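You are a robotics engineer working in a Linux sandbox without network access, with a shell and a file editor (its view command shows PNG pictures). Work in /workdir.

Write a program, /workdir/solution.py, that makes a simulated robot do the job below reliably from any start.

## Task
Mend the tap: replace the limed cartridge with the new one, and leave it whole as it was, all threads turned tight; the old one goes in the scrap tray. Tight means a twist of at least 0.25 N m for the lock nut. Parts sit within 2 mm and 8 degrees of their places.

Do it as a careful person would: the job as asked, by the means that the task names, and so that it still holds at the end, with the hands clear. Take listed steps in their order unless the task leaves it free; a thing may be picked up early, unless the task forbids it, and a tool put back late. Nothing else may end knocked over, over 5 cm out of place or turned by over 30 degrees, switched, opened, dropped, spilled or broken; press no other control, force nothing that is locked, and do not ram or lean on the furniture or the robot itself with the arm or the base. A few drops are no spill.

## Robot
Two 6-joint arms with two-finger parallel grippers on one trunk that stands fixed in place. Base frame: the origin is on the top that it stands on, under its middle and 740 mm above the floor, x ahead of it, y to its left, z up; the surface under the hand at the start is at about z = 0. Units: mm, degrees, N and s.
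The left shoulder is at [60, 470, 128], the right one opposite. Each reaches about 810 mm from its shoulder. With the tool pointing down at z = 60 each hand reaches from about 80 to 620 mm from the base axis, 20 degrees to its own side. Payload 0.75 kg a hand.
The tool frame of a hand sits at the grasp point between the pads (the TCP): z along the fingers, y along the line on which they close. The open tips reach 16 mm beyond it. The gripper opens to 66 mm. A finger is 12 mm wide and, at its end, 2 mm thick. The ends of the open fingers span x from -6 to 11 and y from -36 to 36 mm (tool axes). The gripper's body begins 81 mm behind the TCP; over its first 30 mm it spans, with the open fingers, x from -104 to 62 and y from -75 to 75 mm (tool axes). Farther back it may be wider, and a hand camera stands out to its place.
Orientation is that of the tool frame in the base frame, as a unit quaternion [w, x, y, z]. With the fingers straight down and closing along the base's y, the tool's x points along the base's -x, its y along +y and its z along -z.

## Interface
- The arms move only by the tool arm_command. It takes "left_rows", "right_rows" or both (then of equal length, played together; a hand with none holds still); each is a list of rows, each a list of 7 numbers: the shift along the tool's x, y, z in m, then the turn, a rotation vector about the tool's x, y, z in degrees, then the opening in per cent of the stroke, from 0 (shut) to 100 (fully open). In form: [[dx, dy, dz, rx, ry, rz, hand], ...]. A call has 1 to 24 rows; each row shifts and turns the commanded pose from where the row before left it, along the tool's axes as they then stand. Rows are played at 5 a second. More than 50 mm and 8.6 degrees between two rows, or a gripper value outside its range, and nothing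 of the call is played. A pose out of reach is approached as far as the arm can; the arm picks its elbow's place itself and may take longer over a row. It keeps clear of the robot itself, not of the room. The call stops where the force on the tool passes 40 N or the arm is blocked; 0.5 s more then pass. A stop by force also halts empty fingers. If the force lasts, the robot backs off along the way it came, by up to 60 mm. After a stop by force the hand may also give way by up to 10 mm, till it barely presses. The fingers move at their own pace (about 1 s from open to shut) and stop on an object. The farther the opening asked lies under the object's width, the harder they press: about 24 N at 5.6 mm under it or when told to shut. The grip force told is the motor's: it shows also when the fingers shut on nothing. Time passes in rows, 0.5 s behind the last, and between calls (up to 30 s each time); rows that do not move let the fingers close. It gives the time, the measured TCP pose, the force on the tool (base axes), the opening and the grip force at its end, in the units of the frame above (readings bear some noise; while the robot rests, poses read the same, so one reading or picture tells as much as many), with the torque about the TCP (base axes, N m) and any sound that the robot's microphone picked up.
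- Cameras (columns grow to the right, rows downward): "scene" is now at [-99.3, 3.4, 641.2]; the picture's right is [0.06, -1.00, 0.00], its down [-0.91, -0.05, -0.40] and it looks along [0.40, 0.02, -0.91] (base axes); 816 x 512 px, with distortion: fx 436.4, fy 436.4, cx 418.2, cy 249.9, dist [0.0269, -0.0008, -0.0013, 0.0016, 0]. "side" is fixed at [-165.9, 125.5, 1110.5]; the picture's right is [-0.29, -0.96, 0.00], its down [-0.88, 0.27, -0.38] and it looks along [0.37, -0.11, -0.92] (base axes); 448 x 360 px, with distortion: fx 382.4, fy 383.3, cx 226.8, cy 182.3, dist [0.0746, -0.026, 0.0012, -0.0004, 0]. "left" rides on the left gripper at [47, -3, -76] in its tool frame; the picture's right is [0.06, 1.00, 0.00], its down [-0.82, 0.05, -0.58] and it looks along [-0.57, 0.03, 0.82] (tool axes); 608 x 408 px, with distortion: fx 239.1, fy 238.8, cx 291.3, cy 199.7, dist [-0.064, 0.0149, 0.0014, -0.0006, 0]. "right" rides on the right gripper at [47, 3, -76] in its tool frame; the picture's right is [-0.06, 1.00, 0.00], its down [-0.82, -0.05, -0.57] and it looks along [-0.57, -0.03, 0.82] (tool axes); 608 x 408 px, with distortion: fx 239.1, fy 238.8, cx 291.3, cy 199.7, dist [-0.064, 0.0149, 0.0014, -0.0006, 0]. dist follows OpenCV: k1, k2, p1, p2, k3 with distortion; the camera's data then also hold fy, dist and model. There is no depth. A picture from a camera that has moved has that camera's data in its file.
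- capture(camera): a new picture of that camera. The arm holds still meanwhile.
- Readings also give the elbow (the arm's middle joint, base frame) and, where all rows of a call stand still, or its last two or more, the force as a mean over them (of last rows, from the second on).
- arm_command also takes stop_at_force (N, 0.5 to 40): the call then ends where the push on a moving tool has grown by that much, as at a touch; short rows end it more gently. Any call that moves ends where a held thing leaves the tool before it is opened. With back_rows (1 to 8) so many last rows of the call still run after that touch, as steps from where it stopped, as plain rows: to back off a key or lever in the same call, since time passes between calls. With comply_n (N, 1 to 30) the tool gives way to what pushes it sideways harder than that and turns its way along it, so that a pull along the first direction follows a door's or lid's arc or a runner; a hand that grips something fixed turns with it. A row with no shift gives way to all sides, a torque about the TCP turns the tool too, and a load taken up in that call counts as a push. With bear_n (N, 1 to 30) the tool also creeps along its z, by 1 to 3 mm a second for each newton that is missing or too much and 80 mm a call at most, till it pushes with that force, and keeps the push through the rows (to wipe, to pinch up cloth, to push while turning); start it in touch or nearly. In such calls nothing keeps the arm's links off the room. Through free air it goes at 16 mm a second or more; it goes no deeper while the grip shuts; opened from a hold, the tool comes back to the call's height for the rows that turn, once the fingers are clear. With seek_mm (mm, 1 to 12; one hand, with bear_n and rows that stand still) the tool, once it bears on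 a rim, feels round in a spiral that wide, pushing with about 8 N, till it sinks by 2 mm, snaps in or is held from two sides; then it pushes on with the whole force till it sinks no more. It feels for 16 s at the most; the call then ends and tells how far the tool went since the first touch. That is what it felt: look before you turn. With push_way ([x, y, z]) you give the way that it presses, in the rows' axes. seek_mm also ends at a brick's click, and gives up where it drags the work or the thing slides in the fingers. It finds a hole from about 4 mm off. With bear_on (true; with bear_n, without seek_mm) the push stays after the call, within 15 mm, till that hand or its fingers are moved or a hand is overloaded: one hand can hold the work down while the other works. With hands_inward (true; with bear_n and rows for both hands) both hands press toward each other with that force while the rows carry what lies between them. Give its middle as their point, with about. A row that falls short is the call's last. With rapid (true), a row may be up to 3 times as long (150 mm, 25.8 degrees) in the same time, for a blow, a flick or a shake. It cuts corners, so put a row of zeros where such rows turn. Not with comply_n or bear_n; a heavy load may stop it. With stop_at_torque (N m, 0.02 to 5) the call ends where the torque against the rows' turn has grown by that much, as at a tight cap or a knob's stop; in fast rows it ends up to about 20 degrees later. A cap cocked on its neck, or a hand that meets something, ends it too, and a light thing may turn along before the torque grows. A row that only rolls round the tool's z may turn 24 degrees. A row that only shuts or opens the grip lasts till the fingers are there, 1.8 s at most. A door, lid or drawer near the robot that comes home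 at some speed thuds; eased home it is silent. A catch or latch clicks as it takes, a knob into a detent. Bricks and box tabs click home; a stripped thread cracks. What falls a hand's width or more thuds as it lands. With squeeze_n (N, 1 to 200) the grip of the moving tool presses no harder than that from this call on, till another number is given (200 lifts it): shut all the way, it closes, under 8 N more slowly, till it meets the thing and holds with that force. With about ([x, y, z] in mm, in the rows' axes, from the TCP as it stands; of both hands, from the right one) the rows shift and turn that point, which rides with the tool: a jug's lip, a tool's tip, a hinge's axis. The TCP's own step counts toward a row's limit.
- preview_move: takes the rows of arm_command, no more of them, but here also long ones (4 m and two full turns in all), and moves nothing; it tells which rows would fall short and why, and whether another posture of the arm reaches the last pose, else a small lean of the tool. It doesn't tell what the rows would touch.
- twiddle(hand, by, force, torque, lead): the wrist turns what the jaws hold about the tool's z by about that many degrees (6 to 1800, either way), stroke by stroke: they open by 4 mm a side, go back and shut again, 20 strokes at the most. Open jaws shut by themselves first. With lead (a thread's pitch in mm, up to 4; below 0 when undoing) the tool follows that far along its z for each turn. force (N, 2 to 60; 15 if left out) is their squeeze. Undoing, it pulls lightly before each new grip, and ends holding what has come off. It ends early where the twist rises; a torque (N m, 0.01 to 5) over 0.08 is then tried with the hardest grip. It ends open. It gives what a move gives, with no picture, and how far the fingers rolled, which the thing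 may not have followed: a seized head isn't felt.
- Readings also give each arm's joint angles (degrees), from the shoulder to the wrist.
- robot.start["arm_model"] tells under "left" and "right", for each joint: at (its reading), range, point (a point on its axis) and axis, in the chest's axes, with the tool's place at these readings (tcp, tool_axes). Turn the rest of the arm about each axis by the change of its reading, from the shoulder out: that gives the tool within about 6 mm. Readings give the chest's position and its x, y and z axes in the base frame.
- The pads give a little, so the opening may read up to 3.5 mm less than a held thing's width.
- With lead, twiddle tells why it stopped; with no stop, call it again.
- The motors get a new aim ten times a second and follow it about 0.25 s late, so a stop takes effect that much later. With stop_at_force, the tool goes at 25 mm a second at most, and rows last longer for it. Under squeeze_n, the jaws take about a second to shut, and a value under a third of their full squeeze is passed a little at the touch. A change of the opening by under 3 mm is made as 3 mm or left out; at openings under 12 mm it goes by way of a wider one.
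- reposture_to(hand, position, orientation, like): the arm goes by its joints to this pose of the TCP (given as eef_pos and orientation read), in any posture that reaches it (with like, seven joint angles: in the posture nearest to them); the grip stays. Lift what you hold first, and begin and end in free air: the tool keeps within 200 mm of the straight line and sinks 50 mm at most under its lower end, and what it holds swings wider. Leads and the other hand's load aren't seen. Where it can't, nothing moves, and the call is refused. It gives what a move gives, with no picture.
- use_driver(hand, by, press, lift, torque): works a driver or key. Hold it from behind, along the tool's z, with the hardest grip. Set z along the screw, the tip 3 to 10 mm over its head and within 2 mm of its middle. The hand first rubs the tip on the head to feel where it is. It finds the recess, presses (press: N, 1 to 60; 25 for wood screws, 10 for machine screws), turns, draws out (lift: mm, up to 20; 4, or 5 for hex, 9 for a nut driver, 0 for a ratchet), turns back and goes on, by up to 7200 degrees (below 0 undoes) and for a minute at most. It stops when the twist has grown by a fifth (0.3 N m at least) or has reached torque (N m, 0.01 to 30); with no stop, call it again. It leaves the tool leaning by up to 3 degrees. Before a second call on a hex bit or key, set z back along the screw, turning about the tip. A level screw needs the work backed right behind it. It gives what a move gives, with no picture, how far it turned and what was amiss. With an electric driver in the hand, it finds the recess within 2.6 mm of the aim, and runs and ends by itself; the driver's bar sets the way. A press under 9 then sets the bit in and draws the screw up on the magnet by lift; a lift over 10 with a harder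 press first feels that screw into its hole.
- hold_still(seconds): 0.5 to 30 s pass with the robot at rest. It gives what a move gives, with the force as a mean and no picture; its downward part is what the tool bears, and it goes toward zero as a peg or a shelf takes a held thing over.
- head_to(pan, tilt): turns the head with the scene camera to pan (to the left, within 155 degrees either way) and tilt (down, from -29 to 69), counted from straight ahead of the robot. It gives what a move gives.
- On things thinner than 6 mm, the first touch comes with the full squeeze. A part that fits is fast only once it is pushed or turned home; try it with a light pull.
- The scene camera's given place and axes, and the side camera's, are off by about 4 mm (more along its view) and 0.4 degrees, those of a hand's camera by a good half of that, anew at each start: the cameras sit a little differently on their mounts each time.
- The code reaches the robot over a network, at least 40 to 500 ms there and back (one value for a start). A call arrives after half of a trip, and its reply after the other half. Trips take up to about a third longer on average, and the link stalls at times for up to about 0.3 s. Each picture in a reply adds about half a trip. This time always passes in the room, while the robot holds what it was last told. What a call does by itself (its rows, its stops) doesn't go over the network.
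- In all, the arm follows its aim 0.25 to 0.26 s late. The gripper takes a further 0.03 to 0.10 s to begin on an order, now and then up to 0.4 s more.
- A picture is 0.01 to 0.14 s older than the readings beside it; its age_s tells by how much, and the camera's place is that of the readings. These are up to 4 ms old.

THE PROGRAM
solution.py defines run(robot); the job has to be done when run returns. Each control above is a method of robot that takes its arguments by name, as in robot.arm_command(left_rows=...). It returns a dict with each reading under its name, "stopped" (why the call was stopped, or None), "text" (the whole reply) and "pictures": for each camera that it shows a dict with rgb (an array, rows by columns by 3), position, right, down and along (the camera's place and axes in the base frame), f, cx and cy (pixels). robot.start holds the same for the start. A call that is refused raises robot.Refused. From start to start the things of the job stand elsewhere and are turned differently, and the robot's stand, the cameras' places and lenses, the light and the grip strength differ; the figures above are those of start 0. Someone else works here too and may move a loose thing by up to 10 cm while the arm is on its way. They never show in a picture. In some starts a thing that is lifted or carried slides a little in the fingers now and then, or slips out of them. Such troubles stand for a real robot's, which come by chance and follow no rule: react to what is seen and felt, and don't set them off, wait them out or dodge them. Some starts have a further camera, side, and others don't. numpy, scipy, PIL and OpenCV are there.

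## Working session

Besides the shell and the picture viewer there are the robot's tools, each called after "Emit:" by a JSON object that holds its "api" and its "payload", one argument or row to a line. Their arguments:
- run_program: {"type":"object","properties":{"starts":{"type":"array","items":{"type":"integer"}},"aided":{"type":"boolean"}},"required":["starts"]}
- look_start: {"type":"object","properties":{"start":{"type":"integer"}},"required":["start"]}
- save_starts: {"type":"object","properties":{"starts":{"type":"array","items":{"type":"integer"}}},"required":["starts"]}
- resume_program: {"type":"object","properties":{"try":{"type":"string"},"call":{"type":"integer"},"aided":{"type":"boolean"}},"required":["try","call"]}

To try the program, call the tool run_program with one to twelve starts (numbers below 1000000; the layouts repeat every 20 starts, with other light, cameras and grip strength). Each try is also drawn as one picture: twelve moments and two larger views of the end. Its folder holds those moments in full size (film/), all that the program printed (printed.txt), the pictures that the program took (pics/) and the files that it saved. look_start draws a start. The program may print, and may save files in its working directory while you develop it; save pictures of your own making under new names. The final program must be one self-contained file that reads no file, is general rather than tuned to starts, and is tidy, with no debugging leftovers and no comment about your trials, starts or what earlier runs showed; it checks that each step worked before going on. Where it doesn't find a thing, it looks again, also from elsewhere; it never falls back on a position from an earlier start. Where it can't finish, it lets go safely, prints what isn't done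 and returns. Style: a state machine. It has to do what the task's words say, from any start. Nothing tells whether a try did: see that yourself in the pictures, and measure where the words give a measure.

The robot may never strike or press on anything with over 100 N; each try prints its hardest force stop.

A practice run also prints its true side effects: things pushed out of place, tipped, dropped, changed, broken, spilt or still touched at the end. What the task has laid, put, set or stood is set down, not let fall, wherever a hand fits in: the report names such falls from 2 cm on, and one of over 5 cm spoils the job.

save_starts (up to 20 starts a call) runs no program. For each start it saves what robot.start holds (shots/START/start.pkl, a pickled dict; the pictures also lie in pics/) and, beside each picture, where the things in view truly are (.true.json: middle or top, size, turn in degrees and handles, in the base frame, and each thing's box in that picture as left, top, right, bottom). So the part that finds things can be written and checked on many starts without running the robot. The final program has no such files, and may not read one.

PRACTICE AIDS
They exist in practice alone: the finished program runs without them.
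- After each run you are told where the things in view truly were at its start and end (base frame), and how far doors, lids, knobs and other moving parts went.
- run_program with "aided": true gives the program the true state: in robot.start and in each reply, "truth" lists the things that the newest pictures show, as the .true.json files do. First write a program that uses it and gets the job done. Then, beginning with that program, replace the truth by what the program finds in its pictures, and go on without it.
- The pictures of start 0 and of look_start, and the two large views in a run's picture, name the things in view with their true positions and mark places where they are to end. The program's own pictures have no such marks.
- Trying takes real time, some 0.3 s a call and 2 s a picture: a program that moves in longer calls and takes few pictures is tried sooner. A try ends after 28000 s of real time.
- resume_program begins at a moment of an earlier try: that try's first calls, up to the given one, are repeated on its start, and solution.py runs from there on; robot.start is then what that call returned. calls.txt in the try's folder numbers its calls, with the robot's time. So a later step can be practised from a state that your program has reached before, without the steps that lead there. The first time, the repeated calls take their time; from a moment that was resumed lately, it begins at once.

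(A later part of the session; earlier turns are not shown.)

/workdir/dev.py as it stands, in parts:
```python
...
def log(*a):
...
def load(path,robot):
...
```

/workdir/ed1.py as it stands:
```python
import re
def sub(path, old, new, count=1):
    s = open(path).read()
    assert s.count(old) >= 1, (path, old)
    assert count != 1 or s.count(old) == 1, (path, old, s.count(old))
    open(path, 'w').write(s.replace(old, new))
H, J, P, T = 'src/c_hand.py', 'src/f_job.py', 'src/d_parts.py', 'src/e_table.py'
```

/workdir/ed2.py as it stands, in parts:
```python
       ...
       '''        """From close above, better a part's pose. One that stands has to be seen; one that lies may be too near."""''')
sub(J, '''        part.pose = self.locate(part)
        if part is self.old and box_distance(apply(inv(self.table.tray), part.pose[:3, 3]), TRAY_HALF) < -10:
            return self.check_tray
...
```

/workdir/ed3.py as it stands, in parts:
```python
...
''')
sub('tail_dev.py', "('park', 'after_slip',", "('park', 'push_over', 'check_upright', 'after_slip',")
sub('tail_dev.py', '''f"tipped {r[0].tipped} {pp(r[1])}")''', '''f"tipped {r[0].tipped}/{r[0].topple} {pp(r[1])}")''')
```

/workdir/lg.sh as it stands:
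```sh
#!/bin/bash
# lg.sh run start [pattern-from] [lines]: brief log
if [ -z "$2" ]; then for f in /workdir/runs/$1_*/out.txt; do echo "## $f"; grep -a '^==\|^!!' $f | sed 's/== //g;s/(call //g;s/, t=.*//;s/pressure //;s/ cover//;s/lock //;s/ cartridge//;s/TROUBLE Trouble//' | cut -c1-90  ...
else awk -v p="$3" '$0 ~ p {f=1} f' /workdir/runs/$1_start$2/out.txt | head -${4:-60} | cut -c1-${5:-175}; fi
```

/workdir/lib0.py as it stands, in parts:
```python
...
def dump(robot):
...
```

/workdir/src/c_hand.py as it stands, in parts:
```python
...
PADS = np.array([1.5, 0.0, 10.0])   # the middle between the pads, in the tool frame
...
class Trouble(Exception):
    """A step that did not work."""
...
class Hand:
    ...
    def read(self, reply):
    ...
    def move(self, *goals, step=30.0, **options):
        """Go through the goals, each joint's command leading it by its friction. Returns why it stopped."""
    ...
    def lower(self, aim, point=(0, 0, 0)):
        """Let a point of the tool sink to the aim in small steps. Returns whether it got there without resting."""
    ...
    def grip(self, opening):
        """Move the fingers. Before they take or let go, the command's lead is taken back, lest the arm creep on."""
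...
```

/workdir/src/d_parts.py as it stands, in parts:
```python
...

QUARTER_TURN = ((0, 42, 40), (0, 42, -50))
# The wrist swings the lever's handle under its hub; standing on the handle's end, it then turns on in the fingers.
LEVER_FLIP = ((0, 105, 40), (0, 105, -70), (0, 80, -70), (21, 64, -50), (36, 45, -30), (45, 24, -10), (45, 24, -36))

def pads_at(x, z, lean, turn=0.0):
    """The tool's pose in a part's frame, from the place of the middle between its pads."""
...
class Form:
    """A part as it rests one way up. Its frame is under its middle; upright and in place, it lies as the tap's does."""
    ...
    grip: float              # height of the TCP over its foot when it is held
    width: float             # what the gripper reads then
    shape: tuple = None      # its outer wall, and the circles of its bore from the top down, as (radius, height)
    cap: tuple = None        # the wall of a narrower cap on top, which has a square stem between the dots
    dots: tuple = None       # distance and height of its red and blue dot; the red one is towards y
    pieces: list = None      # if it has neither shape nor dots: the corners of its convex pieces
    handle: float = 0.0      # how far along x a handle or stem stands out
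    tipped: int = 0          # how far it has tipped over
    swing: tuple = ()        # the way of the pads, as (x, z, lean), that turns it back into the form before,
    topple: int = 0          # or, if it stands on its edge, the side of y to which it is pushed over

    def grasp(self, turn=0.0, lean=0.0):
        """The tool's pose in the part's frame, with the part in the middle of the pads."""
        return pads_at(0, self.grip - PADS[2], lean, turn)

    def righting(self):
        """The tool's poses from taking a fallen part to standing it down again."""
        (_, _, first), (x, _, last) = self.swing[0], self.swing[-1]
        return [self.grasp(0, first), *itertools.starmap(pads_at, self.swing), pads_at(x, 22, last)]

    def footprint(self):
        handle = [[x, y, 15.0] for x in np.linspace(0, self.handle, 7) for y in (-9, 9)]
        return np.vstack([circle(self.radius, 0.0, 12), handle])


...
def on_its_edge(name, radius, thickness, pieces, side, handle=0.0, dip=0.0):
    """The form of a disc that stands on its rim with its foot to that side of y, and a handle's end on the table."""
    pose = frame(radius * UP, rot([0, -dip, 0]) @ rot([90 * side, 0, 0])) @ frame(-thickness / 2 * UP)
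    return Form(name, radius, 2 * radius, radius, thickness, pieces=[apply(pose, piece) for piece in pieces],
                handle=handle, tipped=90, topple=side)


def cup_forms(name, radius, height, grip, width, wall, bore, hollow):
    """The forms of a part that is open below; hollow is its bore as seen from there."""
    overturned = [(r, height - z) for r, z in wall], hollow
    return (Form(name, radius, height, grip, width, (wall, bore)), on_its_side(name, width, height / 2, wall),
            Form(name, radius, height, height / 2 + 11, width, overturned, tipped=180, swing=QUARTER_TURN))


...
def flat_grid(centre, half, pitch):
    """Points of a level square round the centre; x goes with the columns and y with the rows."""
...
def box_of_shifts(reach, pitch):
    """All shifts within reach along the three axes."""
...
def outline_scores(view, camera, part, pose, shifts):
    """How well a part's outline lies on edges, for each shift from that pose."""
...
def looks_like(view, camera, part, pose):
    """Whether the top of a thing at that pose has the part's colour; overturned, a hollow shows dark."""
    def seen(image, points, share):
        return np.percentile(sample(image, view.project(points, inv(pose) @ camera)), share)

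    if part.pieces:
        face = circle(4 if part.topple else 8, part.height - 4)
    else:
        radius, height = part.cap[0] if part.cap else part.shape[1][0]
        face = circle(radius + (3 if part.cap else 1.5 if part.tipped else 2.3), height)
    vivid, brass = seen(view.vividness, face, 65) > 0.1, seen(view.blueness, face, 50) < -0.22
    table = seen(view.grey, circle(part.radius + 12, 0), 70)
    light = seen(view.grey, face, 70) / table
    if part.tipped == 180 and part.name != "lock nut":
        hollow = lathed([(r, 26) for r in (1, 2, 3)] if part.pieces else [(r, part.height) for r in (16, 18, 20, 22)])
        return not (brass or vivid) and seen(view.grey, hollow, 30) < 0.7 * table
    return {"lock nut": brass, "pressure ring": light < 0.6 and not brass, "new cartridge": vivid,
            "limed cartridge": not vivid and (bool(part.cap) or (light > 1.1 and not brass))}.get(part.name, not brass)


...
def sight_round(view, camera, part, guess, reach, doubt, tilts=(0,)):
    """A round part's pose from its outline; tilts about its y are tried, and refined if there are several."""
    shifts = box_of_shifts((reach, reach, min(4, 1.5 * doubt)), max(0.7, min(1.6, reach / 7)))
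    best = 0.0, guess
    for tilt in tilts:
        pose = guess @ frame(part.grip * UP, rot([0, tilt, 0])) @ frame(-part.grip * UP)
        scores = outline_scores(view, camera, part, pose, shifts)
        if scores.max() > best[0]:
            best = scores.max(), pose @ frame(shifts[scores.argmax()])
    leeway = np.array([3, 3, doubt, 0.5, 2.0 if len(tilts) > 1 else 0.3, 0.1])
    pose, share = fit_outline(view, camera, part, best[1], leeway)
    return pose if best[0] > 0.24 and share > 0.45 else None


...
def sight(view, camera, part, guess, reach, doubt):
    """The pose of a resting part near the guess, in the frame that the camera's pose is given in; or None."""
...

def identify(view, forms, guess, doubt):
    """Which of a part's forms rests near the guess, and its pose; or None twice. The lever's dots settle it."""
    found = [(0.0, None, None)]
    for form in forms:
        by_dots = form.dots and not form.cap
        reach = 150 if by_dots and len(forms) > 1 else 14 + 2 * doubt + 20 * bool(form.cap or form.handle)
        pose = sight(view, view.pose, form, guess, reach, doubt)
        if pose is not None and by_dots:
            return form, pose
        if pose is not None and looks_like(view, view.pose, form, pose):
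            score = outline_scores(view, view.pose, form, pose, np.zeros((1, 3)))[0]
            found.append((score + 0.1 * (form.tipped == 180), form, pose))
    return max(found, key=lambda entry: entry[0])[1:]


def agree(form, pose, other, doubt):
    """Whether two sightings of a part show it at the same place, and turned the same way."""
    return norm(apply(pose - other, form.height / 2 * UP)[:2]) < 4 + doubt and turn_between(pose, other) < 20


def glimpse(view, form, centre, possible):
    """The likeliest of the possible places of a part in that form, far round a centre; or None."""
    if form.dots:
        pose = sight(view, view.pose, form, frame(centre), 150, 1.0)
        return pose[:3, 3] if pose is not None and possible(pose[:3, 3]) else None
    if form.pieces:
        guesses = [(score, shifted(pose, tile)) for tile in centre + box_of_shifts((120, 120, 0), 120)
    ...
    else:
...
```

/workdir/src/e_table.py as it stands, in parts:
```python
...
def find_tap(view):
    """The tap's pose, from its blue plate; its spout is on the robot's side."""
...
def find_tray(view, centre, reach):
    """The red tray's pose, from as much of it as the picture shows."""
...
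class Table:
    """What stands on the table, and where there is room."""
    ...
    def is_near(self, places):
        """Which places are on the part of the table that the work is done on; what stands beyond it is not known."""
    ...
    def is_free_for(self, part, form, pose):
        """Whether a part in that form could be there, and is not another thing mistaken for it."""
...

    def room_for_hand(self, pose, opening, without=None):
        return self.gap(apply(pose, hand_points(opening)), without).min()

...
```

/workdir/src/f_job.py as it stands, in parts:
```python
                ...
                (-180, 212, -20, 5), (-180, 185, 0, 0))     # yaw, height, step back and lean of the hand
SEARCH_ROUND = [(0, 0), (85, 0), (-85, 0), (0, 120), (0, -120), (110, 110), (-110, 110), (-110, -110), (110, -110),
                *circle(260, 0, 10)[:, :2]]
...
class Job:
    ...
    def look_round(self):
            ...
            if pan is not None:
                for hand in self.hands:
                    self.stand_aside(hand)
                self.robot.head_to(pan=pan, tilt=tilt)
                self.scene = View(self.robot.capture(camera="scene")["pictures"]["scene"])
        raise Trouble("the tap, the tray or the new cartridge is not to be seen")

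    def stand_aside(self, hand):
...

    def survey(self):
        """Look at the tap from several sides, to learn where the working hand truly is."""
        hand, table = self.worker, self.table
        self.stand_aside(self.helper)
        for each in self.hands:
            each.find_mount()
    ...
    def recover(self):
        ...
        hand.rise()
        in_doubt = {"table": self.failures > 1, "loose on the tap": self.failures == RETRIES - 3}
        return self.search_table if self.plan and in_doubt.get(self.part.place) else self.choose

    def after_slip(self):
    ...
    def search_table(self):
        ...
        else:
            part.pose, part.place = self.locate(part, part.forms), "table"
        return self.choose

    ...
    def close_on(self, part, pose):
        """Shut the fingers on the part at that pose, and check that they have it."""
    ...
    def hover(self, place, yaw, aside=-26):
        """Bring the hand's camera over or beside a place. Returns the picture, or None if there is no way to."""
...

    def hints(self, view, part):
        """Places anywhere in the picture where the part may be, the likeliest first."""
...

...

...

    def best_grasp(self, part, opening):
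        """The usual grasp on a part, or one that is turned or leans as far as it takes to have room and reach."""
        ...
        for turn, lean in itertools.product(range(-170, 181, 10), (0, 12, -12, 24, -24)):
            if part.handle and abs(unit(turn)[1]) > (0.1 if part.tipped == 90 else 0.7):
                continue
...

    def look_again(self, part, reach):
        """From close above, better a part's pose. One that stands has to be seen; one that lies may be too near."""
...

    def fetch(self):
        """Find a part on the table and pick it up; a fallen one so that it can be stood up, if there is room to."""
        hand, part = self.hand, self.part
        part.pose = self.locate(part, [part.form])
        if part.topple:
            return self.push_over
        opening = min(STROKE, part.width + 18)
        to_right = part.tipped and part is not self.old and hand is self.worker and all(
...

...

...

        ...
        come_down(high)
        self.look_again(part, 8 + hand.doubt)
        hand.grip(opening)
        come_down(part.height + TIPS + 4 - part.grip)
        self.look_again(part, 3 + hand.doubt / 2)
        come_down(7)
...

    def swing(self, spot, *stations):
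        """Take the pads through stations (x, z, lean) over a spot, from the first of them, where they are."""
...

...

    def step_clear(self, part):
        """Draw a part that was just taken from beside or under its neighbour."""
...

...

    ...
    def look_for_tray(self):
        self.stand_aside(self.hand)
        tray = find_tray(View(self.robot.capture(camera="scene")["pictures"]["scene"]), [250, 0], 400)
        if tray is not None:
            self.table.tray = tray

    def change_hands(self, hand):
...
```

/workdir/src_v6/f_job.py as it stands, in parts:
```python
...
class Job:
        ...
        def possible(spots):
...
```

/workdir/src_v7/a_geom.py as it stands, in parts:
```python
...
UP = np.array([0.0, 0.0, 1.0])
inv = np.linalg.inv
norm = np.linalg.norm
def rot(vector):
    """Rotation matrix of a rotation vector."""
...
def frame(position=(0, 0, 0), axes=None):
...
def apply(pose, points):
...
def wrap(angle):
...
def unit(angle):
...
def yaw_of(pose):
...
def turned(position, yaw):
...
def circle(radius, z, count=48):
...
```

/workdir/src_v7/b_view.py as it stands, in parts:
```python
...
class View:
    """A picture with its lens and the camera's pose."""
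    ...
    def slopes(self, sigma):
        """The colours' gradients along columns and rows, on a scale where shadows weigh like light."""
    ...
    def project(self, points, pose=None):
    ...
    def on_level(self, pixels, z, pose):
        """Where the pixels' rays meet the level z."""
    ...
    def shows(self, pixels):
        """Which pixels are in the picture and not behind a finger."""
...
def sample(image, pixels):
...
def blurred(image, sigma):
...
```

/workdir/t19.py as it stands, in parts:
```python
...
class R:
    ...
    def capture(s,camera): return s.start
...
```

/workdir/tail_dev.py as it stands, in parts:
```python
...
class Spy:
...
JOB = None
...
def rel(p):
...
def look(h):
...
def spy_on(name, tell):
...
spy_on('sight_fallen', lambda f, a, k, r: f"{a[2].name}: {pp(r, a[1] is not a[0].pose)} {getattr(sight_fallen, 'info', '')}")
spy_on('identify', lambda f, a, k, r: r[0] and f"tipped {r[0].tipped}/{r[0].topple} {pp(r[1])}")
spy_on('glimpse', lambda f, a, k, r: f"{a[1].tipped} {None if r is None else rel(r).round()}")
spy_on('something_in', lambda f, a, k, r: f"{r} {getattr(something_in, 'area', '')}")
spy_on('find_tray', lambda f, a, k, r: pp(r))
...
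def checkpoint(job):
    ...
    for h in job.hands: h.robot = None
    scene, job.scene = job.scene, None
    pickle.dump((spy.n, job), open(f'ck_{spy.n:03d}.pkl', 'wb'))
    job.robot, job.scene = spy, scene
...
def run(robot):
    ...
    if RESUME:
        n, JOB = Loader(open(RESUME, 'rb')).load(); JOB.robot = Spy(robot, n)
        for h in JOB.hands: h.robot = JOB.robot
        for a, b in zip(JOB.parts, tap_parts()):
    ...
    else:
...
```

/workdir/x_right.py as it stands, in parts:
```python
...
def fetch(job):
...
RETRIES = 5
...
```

```bash
cd /workdir && sed 's/  */ /g;s/{.*//' runs/055_start22/out.txt | grep -a 'LOOK\|identify\|glimpse' | head -60 | tr '\n' ' ' | sed 's/ \[\([0-9]*\)\] LOOK/\n\1/g;s/glimpse/g/g;s/tap lever=//' | cut -c1-200; ./lg.sh 055 22 '== push_over' 14 150 | sed 's/  */ /g;s/{.*//' | grep -v 'glimpse\|sight_fallen\|sight_dots lever: None'
```

```text
506 [128.5 268.1 18. ]/-138.0/t90  identify None  g 0 None  g 180 None  g 90 [52. 50. 0.]  g 90 [44. 22. 0.] 
510 tap lever=[128.5 268.1 18. ]/-138.0/t90  identify None  g 0 None  g 180 None  g 90 [49. 42. 0.]  g 90 [-27. -90. 0.] 
515 tap lever=[128.5 268.1 18. ]/-138.0/t90  identify None  g 0 None  g 180 [-115. -55. 0.]  g 90 [45. 35. 0.]  g 90 [ 45. -41. 0.] 
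520 tap lever=[128.5 268.1 18. ]/-138.0/t90  identify None  g 0 None  g 180 [-124. -54. 0.]  g 90 [-56. -92. 0.]  g 90 [ -62. -176. 0.] 
525 tap lever=[128.5 268.1 18. ]/-138.0/t90  identify None  g 0 None  g 180 [-119. -52. 0.]  g 90 [-215. -136. 0.]  g 90 [-127. -48. 0.] 
529 tap lever=[128.5 268.1 18. ]/-138.0/t90  identify tipped 0/0 [-147.7 -170.3 2.][0. 0.] y110.0  g 0 None  g 180 [-116. -55. 0.]  g 90 [-112. -55. 0.]  g 90 [-116. -61. 0.] 
533 tap lever=[128.5 268.1 18. ]/-138.0/t90  identify None  g 0 None  g 180 None  g 90 [-222. -197. 0.]  g 90 [-224. -145. 0.] 
537 tap lever=[128.5 268.1 18. ]/-138.0/t90  identify tipped 0/0 [-111.7 -171.8 2.8][0. -0.] y-112.6  g 0 None  g 180 None  g 90 [-203. -209. 0.]  g 90 [-145. -243. 0.] 
541 tap lever=[128.5 268.1 18. ]/-138.0/t90  identify tipped 90/1 [-228.9 -192.3 0.6][0. 0.] y140.5  g 0 None  g 180 [ -51. -171. 0.]  g 90 [ -53. -159. 0.]  g 90 [ -57. -169. 0.] 
545 tap lever=[128.5 268.1 18. ]/-138.0/t90  identify None  g 0 None  g 180 None  g 90 [-213. -201. 0.]  g 90 [-215. -137. 0.] 
== push_over lever (call 1031, t=2412)
 [1032] l1 opening=0 [124.1 264.6 179.6][-0.5 -0.] y41.7 F=[ 1 0 -2] Mz=0.0 w=0.0 
 [1033] l4 [78.8 263.2 182.8][0.1 -0.2] y42.1 F=[ 7 -2 2] Mz=-0.06 w=0.0 
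 [1034] l12 sforce=12 [80.2 262.3 51.8][0.7 0.] y42.0 F=[1 0 2] Mz=-0.01 w=0.0 
 [1035] l20 sforce=20 [120.4 220.3 49.][0.1 -0.] y42.3 F=[-6 4 2] Mz=-0.09 w=0.0 
== check_upright lever (call 1035, t=2427)
 [1036] l14 [119.8 217.9 178.6][-0.2 0.2] y42.1 F=[ 0 1 -3] Mz=-0.08 w=0.0 
 [1037] l1 opening=66 [118.6 217.6 179.][-0.5 0.3] y42.0 F=[-4 1 -1] Mz=-0.04 w=65.8 
 [1038] l4 [72.1 211. 181.2][0.2 0.1] y41.6 F=[ 7 -3 2] Mz=-0.04 w=65.8 
 [1040] LOOK tap lever=[151.5 247.1 18. ]/-121.0/t90
```

```bash
cd /workdir && cat sv.py; nproc; grep -a 'LOOK' runs/055_start22/out.txt | sed 's/.*LOOK//' | uniq -c | grep lever | awk '{$1="";print}' | uniq
```

```text
"""sv.py run start n1 n2 ... : show sightings (crop round the result/guess)"""
from dev import *
import sys
def sights(d):
    out=[]
    with open(d+'/sights.pkl','rb') as f:
        while True:
            try: out.append(pickle.load(f))
            except EOFError: return out
def snapv(d,n):
    s=pickle.load(open(f'{d}/snap_{n:03d}.pkl','rb')); v=View(s['pic'],s['pose']); v.s=s
    v.hide_fingers(s['mount'],s['width'])
    return v
PARTS={p.name:p for p in tap_parts()}
PARTS.update({(f.name,f.tipped):f for p in tap_parts() for f in p.forms})
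def tile(v,cam,part,poses,size=400,txt='',half=None):
    c=v.project(apply(poses[0],[0,0,part.height/2]),cam); e=norm(v.project(apply(poses[0],circle(part.radius,part.height/2)),cam)-c,axis=1).max()
    h=half or e*1.7; k=size/(2*h); M=np.array([[k,0,size/2-k*c[0]],[0,k,size/2-k*c[1]]])
    im=cv2.warpAffine((255*(np.clip(v.rgb,0,255)/255)**.75).astype(np.uint8)[:,:,::-1],M,(size,size),flags=cv2.INTER_CUBIC)
    for pose,col in zip(poses,[(0,255,0),(0,0,255),(255,255,0)]):
        if pose is None: continue
        loc=inv(pose)@cam
        if part.shape or part.pieces: pts,_,seen=outline(part,loc[:3,3]); pts=pts[seen]
        else: pts=np.vstack([[[0,part.dots[0]/2,part.dots[1]],[0,-part.dots[0]/2,part.dots[1]]],circle(part.radius,0)])
        for p in v.project(pts,loc): cv2.circle(im,tuple((M@[*p,1]).round().astype(int)),1,col,-1)
    cv2.putText(im,txt,(3,14),0,.5,(0,255,255),1); return im
def sheet(ims,cols=4,out='v/m.png'):
    ims=ims+[0*ims[0]]*(-len(ims)%cols); cv2.imwrite(out,np.vstack([np.hstack(ims[i:i+cols]) for i in range(0,len(ims),cols)]))
if __name__=='__main__':
    d=f'runs/{sys.argv[1]}_start{sys.argv[2]}'; ns=list(map(int,sys.argv[3:])); ims=[]
    for name,n,cam,pn,a,k,r in sights(d):
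        if n in ns: ims.append(tile(snapv(d,n),cam,PARTS[pn],[r,None] if r is not None else [a[0],a[0]],txt=f'{n} {pn}'))
    sheet(ims,min(4,len(ims)))
2
 tap lever=[128.5 268.1 18. ]/-138.0/t90
 tap lever=[151.5 247.1 18. ]/-121.0/t90
 tap lever=[181.5 232.1 18. ]/-105.0/t90
```

```bash
cd /workdir && ls runs/054_start25/film runs/054_start25/pics | head -40; ls runs/054_start25 | grep -v 'snap_\|ck_'
```

```text
runs/054_start25/film:
00_0s.png
01_50s.png
02_127s.png
03_203s.png
04_328s.png
05_512s.png
06_797s.png
07_986s.png
08_1218s.png
09_1501s.png
10_2055s.png
11_2291s.png

runs/054_start25/pics:
000_left.json
000_left.png
000_right.json
000_right.png
000_scene.json
000_scene.png
000_side.json
000_side.png
003_left.json
003_left.png
007_right.json
007_right.png
010_left.json
010_left.png
014_left.json
014_left.png
018_left.json
018_left.png
022_left.json
022_left.png
025_left.json
025_left.png
029_left.json
029_left.png
048_left.json
calls.txt
film
film.png
out.txt
pics
printed.txt
sights.pkl
solution.py
```

View /workdir/runs/054_start25/film.png

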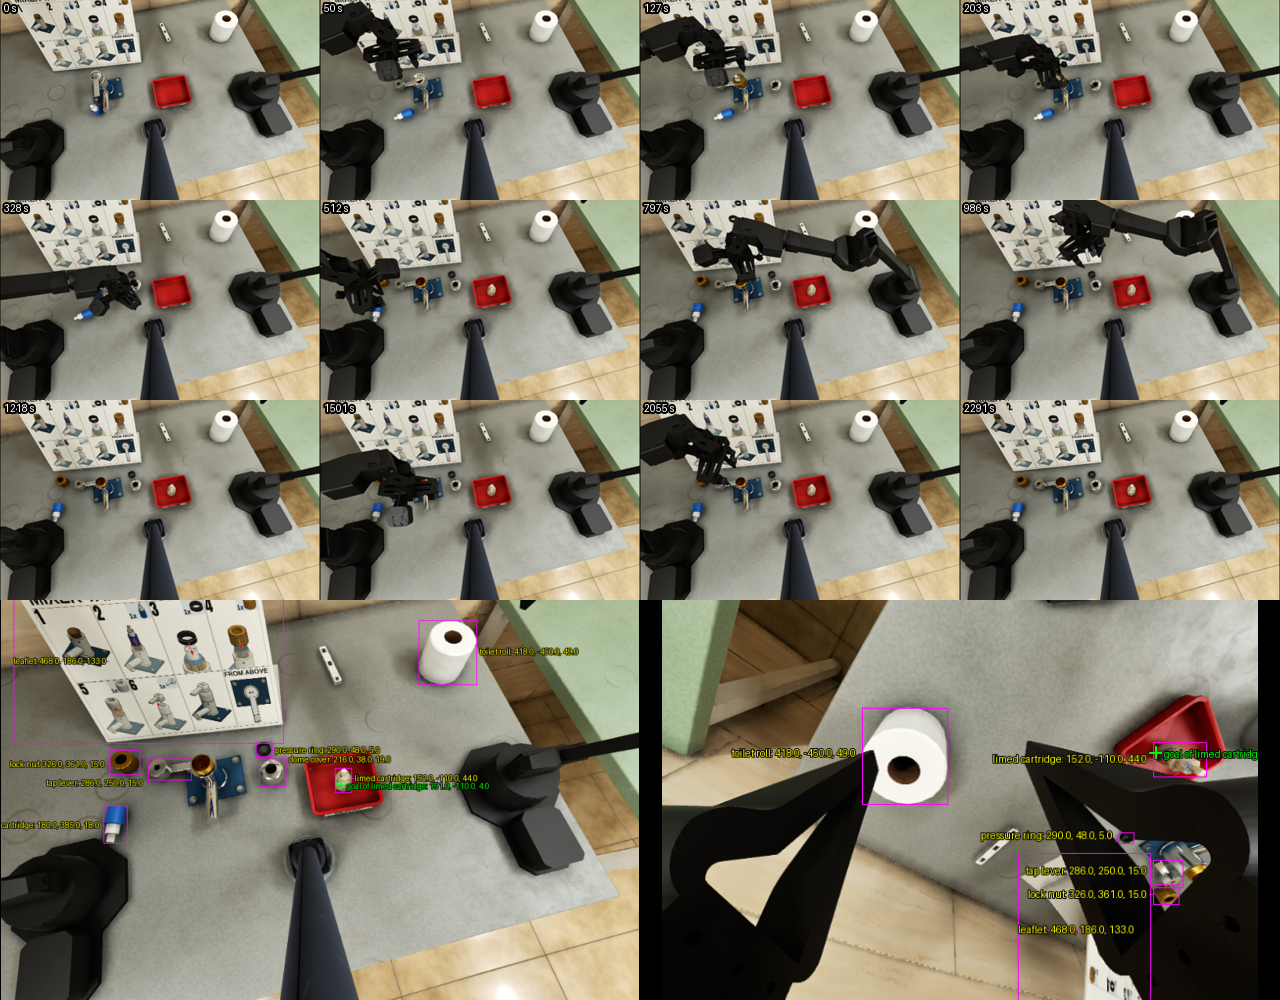

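```bash
cd /workdir && cat > t48.py <<'E'
from dev import *
import glob,json,sys
def changes(before, after, possible, centre):
    change = np.log(blurred(after.rgb, 0.8) + 12) - np.log(blurred(before.rgb, 0.8) + 12)
    change = norm(change - cv2.medianBlur(np.clip(128+100*change,0,255).astype(np.uint8), 61)/100.+1.28, axis=2)
    grid = flat_grid(centre * [1, 1, 0] + 15 * UP, 400, 3)
    pixels = after.project(grid)
    score = blurred(np.clip(sample(change, pixels) - 0.1, 0, 0.4) * after.shows(pixels) * possible(grid), 3.5)
    peaks = (score == cv2.dilate(score, np.ones((21, 21)))) & (score > 0.015)
    return grid[peaks], score[peaks], change
ims=[]
for d in sys.argv[1:]:
    d='runs/'+d
    pic=json.load(open(d+'/pics/000_scene.json')); 
    fs=sorted(glob.glob(d+'/film/*.png'))
    a,b=[View({**pic,'rgb':cv2.imread(f)[:,:,::-1]}) for f in (d+'/pics/000_scene.png',fs[-1])]
    tap=find_tap(a)
    P,S,ch=changes(a,b,lambda g: norm((g-tap[:3,3])[...,:2],axis=-1)<400,tap[:3,3])
    im=(0.6*b.rgb[:,:,::-1]).astype(np.float32); im[...,1]+=255*np.clip(ch-0.1,0,.4)/.4*.6; im=np.clip(im,0,255).astype(np.uint8).copy()
    for p,s in zip(P,S):
        u=b.project(p).astype(int); cv2.circle(im,tuple(u),14,(0,255,255),1); cv2.putText(im,f'{s:.2f}',(u[0]+12,u[1]-8),0,.4,(0,255,255),1)
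    ims.append(im[20:400,40:640])
ims+=[0*ims[0]]*(-len(ims)%2)
cv2.imwrite('v/m.png',np.vstack([np.hstack(ims[i:i+2]) for i in range(0,len(ims),2)]))
E
cat dev.py; python3 t48.py 054_start25 054_start22 054_start29 053_start21 053_start29 053_start26
```

```text
"""development helpers: logging, checkpoints"""
import os,pickle,glob,numpy as np
for f in sorted(glob.glob('/workdir/src/*.py')): exec(compile(open(f).read(),f,'exec'))
np.set_printoptions(suppress=True,linewidth=220,precision=2)
_out=None
def log(*a):
    global _out
    if _out is None: _out=open('out.txt','w')
    print(*a,file=_out,flush=True)
class Spy:
    def __init__(s,r,n=0): s.r=r; s.n=n; s.start=r.start; s.Refused=r.Refused; s.views=[]; s.truth={}
    def __getattr__(s,k):
        f=getattr(s.r,k)
        def g(**a):
            s.n+=1; r=f(**a)
            for t in r.get('truth') or []: s.truth[t['name']]=t
            return r
        return g
USUAL=('stopped','text','time','truth','pictures','chest position','chest axes','head pan, tilt','arm_model')
def show(h,tag='',org=(0,0,0)):
    T=h.pose; ex={k:v for k,v in h.reply.items() if k not in USUAL and not k.startswith(('left_','right_')) and 'joints allow' not in k}
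    log(f"[{h.robot.n}] {tag} p={(T[:3,3]-org).round(1)} tilt={np.degrees(T[:2,2]).round(1)} yaw={yaw_of(T):.1f} F={h.force.round(0)} Mz={h.moment[2]} w={h.width}",h.reply['stopped'] or '',ex or '')
def snap(h,tag):
    r=h.robot.capture(camera=h.side); pic=r['pictures'][h.side]
    v=View(pic,h.pose@h.mount); v.q=h.q
    pickle.dump(dict(pic=pic,pose=v.pose,tool=h.pose,q=h.q,width=h.width,truth=r.get('truth')),open(f'snap_{tag}.pkl','wb')); cv2.imwrite(f'snap_{tag}.png',pic['rgb'][:,:,::-1])
    return v
def save(name,spy,**st):
    hs=[v for v in st.values() if isinstance(v,Hand)]
    for h in hs: h.robot=None
    pickle.dump((spy.n,st),open(f'ck_{name}.pkl','wb')); log('CHECKPOINT',name,'call',spy.n)
    for h in hs: h.robot=spy
def load(path,robot):
    n,st=pickle.load(open(path,'rb')); spy=Spy(robot,n)
    for v in st.values():
        if isinstance(v,Hand): v.robot=spy
    return spy,stTraceback (most recent call last):
  File "/workdir/t48.py", line 18, in <module>
    P,S,ch=changes(a,b,lambda g: norm((g-tap[:3,3])[...,:2],axis=-1)<400,tap[:3,3])
           ~~~~~~~^^^^^^^^^^^^^^^^^^^^^^^^^^^^^^^^^^^^^^^^^^^^^^^^^^^^^^^^^^^^^^^^^
  File "/workdir/t48.py", line 4, in changes
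    change = np.log(blurred(after.rgb, 0.8) + 12) - np.log(blurred(before.rgb, 0.8) + 12)
             ~~~~~~~~~~~~~~~~~~~~~~~~~~~~~~~~~~~~~^~~~~~~~~~~~~~~~~~~~~~~~~~~~~~~~~~~~~~~
ValueError: operands could not be broadcast together with shapes (400,640,3) (512,816,3) 
```

View /workdir/v/m.png

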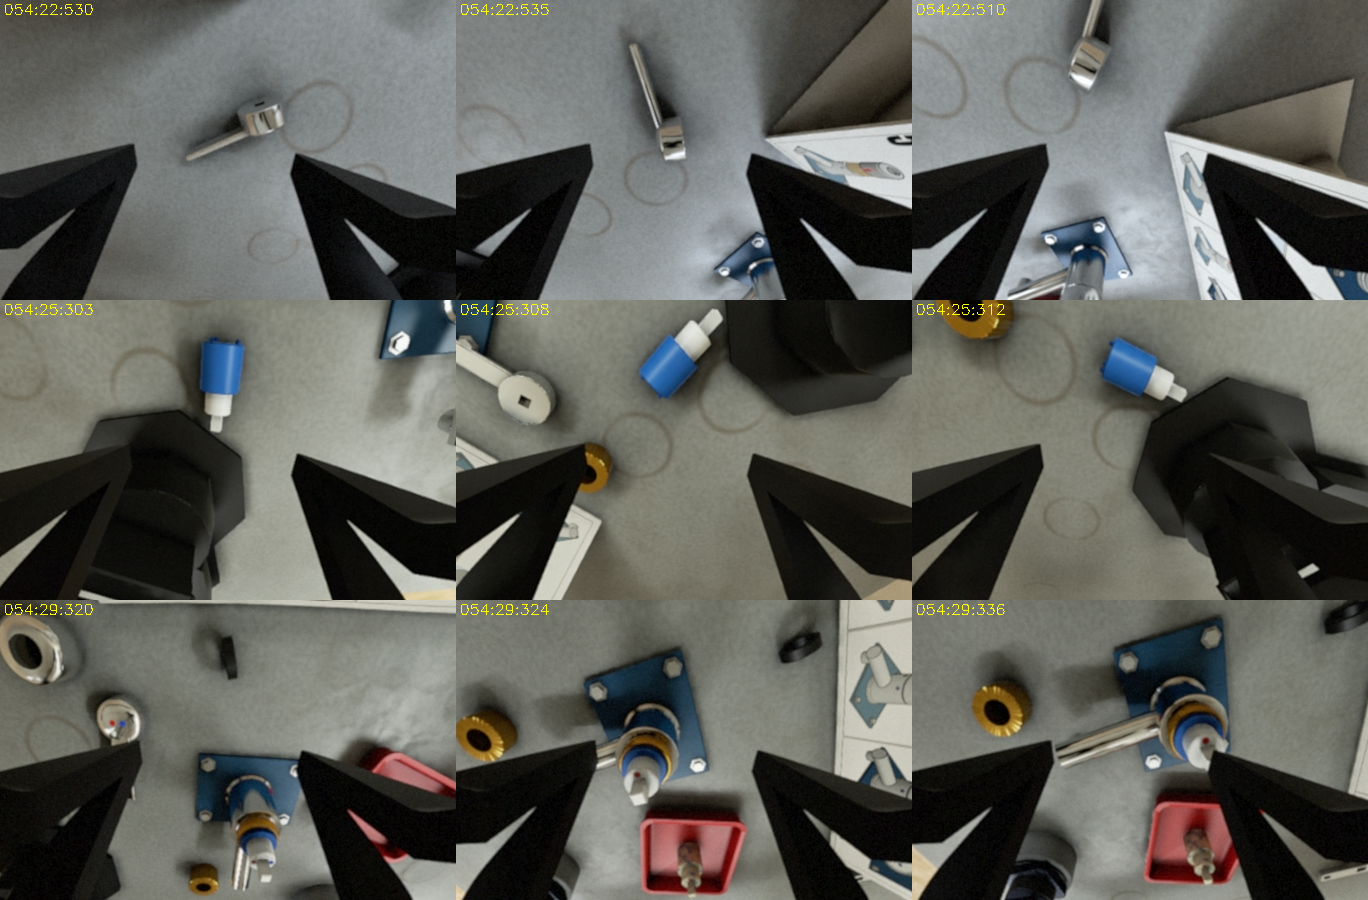

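```bash
cd /workdir && python3 - <<'E'
from ed1 import *
sub('t48.py', "a,b=[View({**pic,'rgb':cv2.imread(f)[:,:,::-1]}) for f in (d+'/pics/000_scene.png',fs[-1])]", "a,b=[View({**pic,'rgb':cv2.resize(cv2.imread(f),(816,512))[:,:,::-1]}) for f in (fs[0],fs[-1])]")
sub('t48.py', "tap=find_tap(a)", "tap=find_tap(View({**pic,'rgb':cv2.imread(d+'/pics/000_scene.png')[:,:,::-1]}))")
E
python3 t48.py 054_start25 054_start22 054_start29 053_start21 053_start29 053_start26
```

```text
(no output)
```

View /workdir/v/m.png

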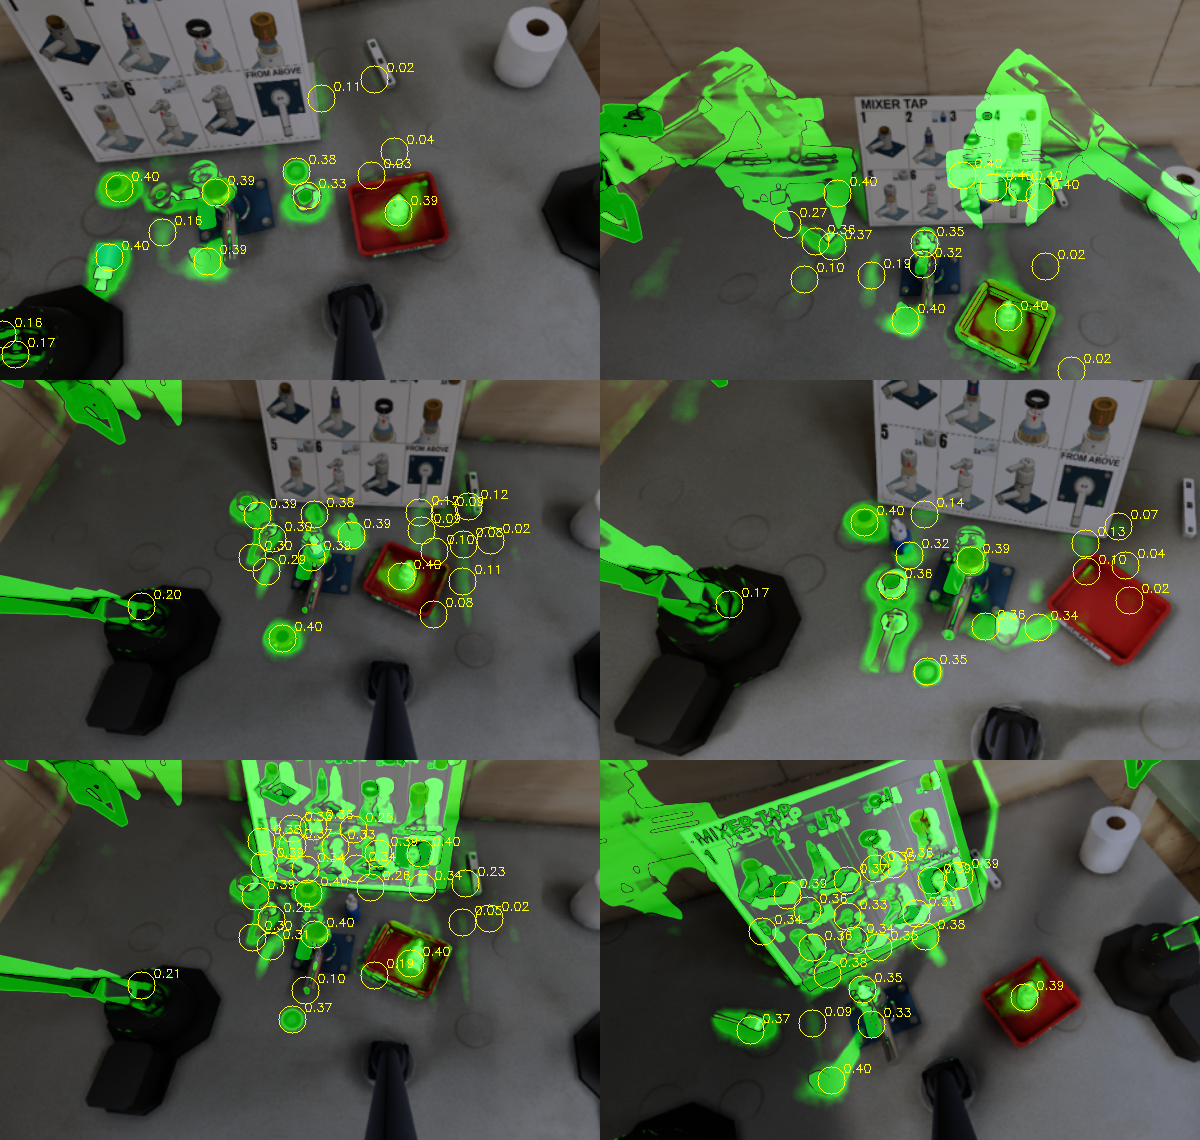

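```bash
cd /workdir && rm -rf src_v8 && cp -r src src_v8 && cat > ed4.py <<'E'
from ed1 import *
def cut(path, start, end, new=''):
    s = open(path).read(); a = s.index(start); b = s.index(end, a) if end else len(s)
    open(path, 'w').write(s[:a] + new + s[b:])
# ---- forms
sub(P, "QUARTER_TURN = ((0, 42, 40), (0, 42, -50))\n", "QUARTER_TURN = ((0, 42, 40), (0, 42, -50))\nLEAN_OVER = ((0, 42, 0), (0, 42, -50))\n")
sub(P, '''    swing: tuple = ()        # the way of the pads, as (x, z, lean), that turns it back into the form before,
    topple: int = 0          # or, if it stands on its edge, the side of y to which it is pushed over
''', '''    swing: tuple = ()        # the way of the pads, as (x, z, lean), that turns it back,
    becomes: int = 0         # and which of the part's forms it has then
    edge: int = 0            # if it stands on its edge: the side of y that its foot faces, and that the pads swing to
''')
cut(P, "    def righting(self):", "    def footprint(self):", '''    def station(self, x, z, lean):
        """The tool's pose in the part's frame at a station of its swing."""
        if self.edge:
            return frame([0, self.edge * x, z], rot([self.edge * lean, 0, 0])) @ pads_at(0, 0, 0)
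        return pads_at(x, z, lean)

    def righting(self):
        """The tool's poses from taking a fallen part to standing it down again."""
        (_, _, first), (x, _, last) = self.swing[0], self.swing[-1]
        return [self.grasp(0, first), *itertools.starmap(self.station, self.swing), self.station(x, 22, last)]

''')
sub(P, '''    return Form(name, radius, 2 * radius, radius, thickness, pieces=[apply(pose, piece) for piece in pieces],
                handle=handle, tipped=90, topple=side)''', '''    return Form(name, radius, 2 * radius, radius + 14, thickness, pieces=[apply(pose, piece) for piece in pieces],
                handle=handle, tipped=90, swing=LEAN_OVER, edge=side)''')
sub(P, "overturned, tipped=180, swing=QUARTER_TURN))", "overturned, tipped=180, swing=QUARTER_TURN, becomes=1))")
sub(P, "circle(4 if part.topple else 8,", "circle(4 if part.edge else 8,")
sub(P, "shifts = box_of_shifts((reach, reach, min(4, 1.5 * doubt)), max(0.7, min(1.6, reach / 7)))",
       "shifts = box_of_shifts((reach, reach, min(4, 1.5 * doubt) * (reach < 50)), max(0.7, min(1.6, reach / 7)))")
cut(P, "def identify(", "def agree(", '''def identify(view, forms, guess, doubt):
    """Which of a part's forms rests round about the guess, and its pose; or None twice. The lever's dots settle it."""
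    found = [(0.0, None, None)]
    for form in forms:
        pose = sight(view, view.pose, form, guess, 60 if form.pieces else 110, doubt)
        if pose is not None and form.dots and not form.cap:
            return form, pose
        if pose is not None and looks_like(view, view.pose, form, pose):
            score = outline_scores(view, view.pose, form, pose, np.zeros((1, 3)))[0]
            found.append((score + 0.1 * (form.tipped == 180), form, pose))
    return max(found, key=lambda entry: entry[0])[1:]


''')
cut(P, "\n\ndef glimpse(", None)
# ---- table
sub(T, '''    def room_for_hand(self''', '''    def hide_known(self, view, without):
        """Mark in a picture what shows the things that are known."""
        pixels = np.stack(np.meshgrid(np.arange(0, view.width, 2), np.arange(0, view.height, 2)), -1)
        foot, eye = view.on_level(pixels, 0.0, view.pose), view.pose[:3, 3]
        gap = np.min([self.gap(foot + (eye - foot) * z / eye[2], without) for z in (3, 16, 30, 50, 70, 90, 115)], axis=0)
        view.free &= cv2.resize((gap > 3).reshape(pixels.shape[:2]).astype(np.uint8), view.free.shape[::-1])

    def new_things(self, before, view, without):
        """Places where a picture shows a thing that is not known, and that the one before did not; the clearest first."""
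        self.hide_known(view, without)
        old, new = (norm(np.dstack(each.slopes(0.8)), axis=2) for each in (before, view))
        fresh = np.clip(new - cv2.dilate(old, np.ones((3, 3))) - 0.15, 0, 0.5) * cv2.erode(view.free, np.ones((5, 5)))
        grid = flat_grid(self.tap[:3, 3] + 15 * UP, 400, 2)
        score = blurred(sample(fresh, view.project(grid)) * view.shows(view.project(grid)), 6) * self.is_near(grid)
        peaks = (score == cv2.dilate(score, np.ones((35, 35)))) & (score > 0.015)
        return grid[peaks][np.argsort(-score[peaks])[:6]]

    def room_for_hand(self''')
# ---- job
cut(J, "SEARCH_ROUND = ", "TURNS = ")
sub(J, '''                for hand in self.hands:
                    self.stand_aside(hand)
                self.robot.head_to(pan=pan, tilt=tilt)
                self.scene = View(self.robot.capture(camera="scene")["pictures"]["scene"])
''', '''                self.robot.head_to(pan=pan, tilt=tilt)
                self.scene = self.overview()
''')
sub(J, '''    def survey(self):''', '''    def overview(self):
        """A picture from the head's camera, with the hands out of its way."""
        for hand in self.hands:
            self.stand_aside(hand)
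        return View(self.robot.capture(camera="scene")["pictures"]["scene"])

    def survey(self):''')
sub(J, "        self.stand_aside(self.helper)\n        for each in self.hands:", "        self.scene = self.overview()\n        for each in self.hands:")
sub(J, '''        self.stand_aside(self.hand)
        tray = find_tray(View(self.robot.capture(camera="scene")["pictures"]["scene"]), [250, 0], 400)
''', '''        tray = find_tray(self.overview(), [250, 0], 400)
''')
cut(J, "    def hints(self", "    def best_grasp(", '''    def look_down(self, part, place, yaw):
        """A picture of a place on the table, without the other things; or None."""
        view = self.hover(place, yaw, 40 if part.tipped and part.handle else -26)
        if view is not None:
            self.table.hide_known(view, part)
        return view

    def likely_places(self, part):
        """Where a part was last, where the head's camera sees something new, and where the tap may hide it."""
        yield part.pose[:3, 3]
        yield from self.table.new_things(self.scene, self.overview(), part)
        yield from apply(self.table.tap, circle(80, 0, 5))

    def locate(self, part):
        """Look for a part in all its forms, till views from two sides agree on its form and pose."""
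        hand, usual = self.hand, yaw_of(part.pose)
        for place in filter(self.table.is_near, self.likely_places(part)):
            seen = []
            for looks, turn in enumerate((180, 250, 110, 0, 180)):
                view = self.look_down(part, place, usual + turn) if looks < 2 + 3 * len(seen) else None
                if view is None:
                    break
                form, pose = identify(view, part.forms, turned(place * [1, 1, 0], usual), hand.doubt)
                if form is None or not self.table.is_free_for(part, form, pose):
                    continue
                if any(form is same and agree(form, pose, other, hand.doubt) for same, other in seen):
                    part.form, part.place, part.pose = form, "table", pose
                    return
                seen.append((form, pose))
                place = pose[:3, 3]
        self.change_hands(self.other_hand)
        raise Trouble(f"the {part.name} is not to be found")

''')
sub(J, '''            part.pose, part.place = self.locate(part, part.forms), "table"
''', '''            self.locate(part)
''')
sub(J, '''        in_doubt = {"table": self.failures > 1, "loose on the tap": self.failures == RETRIES - 3}
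        return self.search_table if self.plan and in_doubt.get(self.part.place) else self.choose
''', '''        place = self.part.place if self.plan else None
        in_doubt = place == "table" or (place == "loose on the tap" and self.failures == RETRIES - 3)
        return self.search_table if in_doubt else self.choose
''')
sub(J, '''        part.pose = self.locate(part, [part.form])
        if part.topple:
            return self.push_over
''', '''        view = self.look_down(part, part.pose[:3, 3], yaw_of(part.pose) + 180)
        if view is None:
            self.change_hands(self.other_hand)
            raise Trouble(f"the {part.name} is out of sight")
        self.see_again(view, part, 14 + 2 * hand.doubt + 20 * bool(part.dots), 180)
''')
cut(J, "    def look_again(self", "    def fetch(self", '''    def see_again(self, view, part, reach, turn=25):
        """Better a part's pose. One that stands has to be seen where it was; one that lies was just made sure of."""
        pose = sight(view, view.pose, part, part.pose, reach, 2 + self.hand.doubt)
        if pose is not None and abs(wrap(yaw_of(pose) - yaw_of(part.pose))) <= (25 if part.pieces else turn):
            part.pose = pose
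        elif not part.pieces:
            raise Trouble(f"the {part.name} is no longer where it was")

''')
sub(J, "self.look_again(part, 8 + hand.doubt)", "self.see_again(hand.look(), part, 8 + hand.doubt)")
sub(J, "self.look_again(part, 3 + hand.doubt / 2)", "self.see_again(hand.look(), part, 3 + hand.doubt / 2)")
sub(J, "if part.handle and abs(unit(turn)[1]) > (0.1 if part.tipped == 90 else 0.7):", "if abs(unit(turn)[1]) > (0.1 if part.tipped == 90 else 0.7 if part.handle else 1):")
cut(J, "    def swing(self", "    def step_clear(", '''    def swing(self, form, spot, *stations):
        """Take the pads through stations of a form's swing over a spot, from the first of them, where they are."""
        way = np.vstack([np.linspace(start, end, 2 + int(abs(start[2] - end[2]) / 8))[1:]
                         for start, end in zip(stations, stations[1:])])
        if self.hand.move(*(spot @ form.station(*station) for station in way), step=6):
            raise Trouble(f"there is no room to turn the {form.name} over")

    def turn_over(self):
        """Swing the wrist round a fallen part and set it down; take it anew till it stands as it should."""
        hand, part = self.hand, self.part
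        while True:
            form, spot, (x, _, lean) = part.form, part.pose, part.swing[-1]
            self.swing(form, spot, (0, form.grip - PADS[2], form.swing[0][2]), *form.swing)
            hand.lower(apply(spot, [x, 0, 0]), PADS)
            part.form, part.place, hand.load = part.forms[form.becomes], "table", None
            part.pose, low = spot @ frame([x, 0, 0]), apply(inv(spot) @ hand.pose, PADS)[2]
            hand.grip(hand.width + 12)
            if not part.tipped:
                break
            self.swing(form, spot, (x, low, lean), *reversed(form.swing))
            hand.lower(apply(part.pose, (part.grip - PADS[2]) * UP), PADS)
            self.close_on(part, part.pose)
            hand.load, part.place = part, "hand"
        up, out, _ = 35 * unit(-lean)
        self.swing(form, spot, (x, low, lean), (x + out, low + up, lean), (x + out, low + 60, 0))
        self.locate(part)
        if part.tipped:
            raise Trouble(f"the {part.name} has not stayed upright")
        return self.choose

''')
sub('tail_dev.py', '''spy_on('glimpse', lambda f, a, k, r: f"{a[1].tipped} {None if r is None else rel(r).round()}")\n''', '''_new_things = Table.new_things
def new_things(t, before, view, part):
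    r = _new_things(t, before, view, part); log('      new_things', rel(r)[:, :2].round().astype(int).tolist())
    pickle.dump((before.pic, view.pic, [(p.place, p.pose, p.forms.index(p.form)) for p in JOB.parts], t.tap, t.leaflet, t.tray, JOB.parts.index(part), JOB.robot.last.get('truth')), open(f'scene_{JOB.robot.n}.pkl', 'wb'))
    return r
Table.new_things = new_things
_view = View.__init__
def view_init(v, picture, pose=None):
    _view(v, picture, pose)
    if pose is None: v.pic = picture
View.__init__ = view_init
''')
sub('tail_dev.py', "r[0].topple", "r[0].edge")
sub('tail_dev.py', '''    scene, job.scene = job.scene, None
''', '''    scene, job.scene = job.scene, job.scene.pic
''')
sub('tail_dev.py', '''JOB.robot = Spy(robot, n)
''', '''JOB.robot = Spy(robot, n); JOB.scene = View(JOB.scene)
''')
E
python3 ed4.py && cat x_fall.py x_right.py; grep -n "find_blue_cartridge" src/*.py
```

```text
# drop experiments from carrying height, while the hand moves
import random
class Done(BaseException): pass
HIGH = dict(rng=None, on=False, done=set())
_send2 = Hand.send
def send2(h, rows, **o):
    if HIGH['on'] and len(rows) > 3:
        HIGH['on'] = False
        k = max(2, int(len(rows) * HIGH['rng'].uniform(0.45, 0.9))); w = 100 * min(66, h.width + 5) / 66
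        h.read(h.robot.arm_command(**{f'{h.side}_rows': [[*map(float, r), 0.0 if i < k else w] for i, r in enumerate(rows[:k + 3])]}))
        h.lead = h.felt_lead(); log('!! DROP', h.load.name, pp(h.pose))
        raise Slip('dropped')
    return _send2(h, rows, **o)
Hand.send = send2
_travel = Hand.travel
def travel(h, goal):
    if HIGH['rng'] is None: HIGH['rng'] = random.Random(int(goal[0, 3] * 1000))
    if h.load is not None and h.load.name not in HIGH['done'] and (ONLY is None or h.load.name in ONLY) and norm((goal - h.pose)[:2, 3]) > 70:
        h.rise(); HIGH['on'] = True; HIGH['done'].add(h.load.name)
    return _travel(h, goal)
Hand.travel = travel
ONLY = None
# drop experiments from carrying height, while the hand moves
import random
class Done(BaseException): pass
HIGH = dict(rng=None, on=False, done=set())
_send2 = Hand.send
def send2(h, rows, **o):
    if HIGH['on'] and len(rows) > 3:
        HIGH['on'] = False
        k = max(2, int(len(rows) * HIGH['rng'].uniform(0.45, 0.9))); w = 100 * min(66, h.width + 5) / 66
        h.read(h.robot.arm_command(**{f'{h.side}_rows': [[*map(float, r), 0.0 if i < k else w] for i, r in enumerate(rows[:k + 3])]}))
        h.lead = h.felt_lead(); log('!! DROP', h.load.name, pp(h.pose))
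        raise Slip('dropped')
    return _send2(h, rows, **o)
Hand.send = send2
_travel = Hand.travel
def travel(h, goal):
    if HIGH['rng'] is None: HIGH['rng'] = random.Random(int(goal[0, 3] * 1000))
    if h.load is not None and h.load.name not in HIGH['done'] and norm((goal - h.pose)[:2, 3]) > 70:
        h.rise(); HIGH['on'] = True; HIGH['done'].add(h.load.name)
    return _travel(h, goal)
Hand.travel = travel

_fetch = Job.fetch
def fetch(job):
    part = job.part
    if job.plan[0][1] == 'tap' and part.name in HIGH['done'] and not part.tipped:
        part.pose = job.locate(part)
        if not part.tipped:
            log('!! UPRIGHT', part.name); job.plan.pop(0); job.failures = 0; job.change_hands(job.worker); return job.choose
    return _fetch(job)
def give_up(job):
    log('!! GAVE UP', job.part.name); job.hand.load = None; job.hand.grip(STROKE); job.hand.rise()
    job.plan.pop(0); job.failures = 0; job.change_hands(job.worker); return job.choose
Job.fetch, Job.give_up = fetch, give_up
RETRIES = 5
def EXTRA(job): HIGH['done'] = {p.name for p in job.parts}
src/e_table.py:83:def find_blue_cartridge(view, centre, reach, possible):
src/f_job.py:102:                place = find_blue_cartridge(view, tap[:3, 3], 380, lambda spots: self.table.gap(spots + 8 * UP) > 3)
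```

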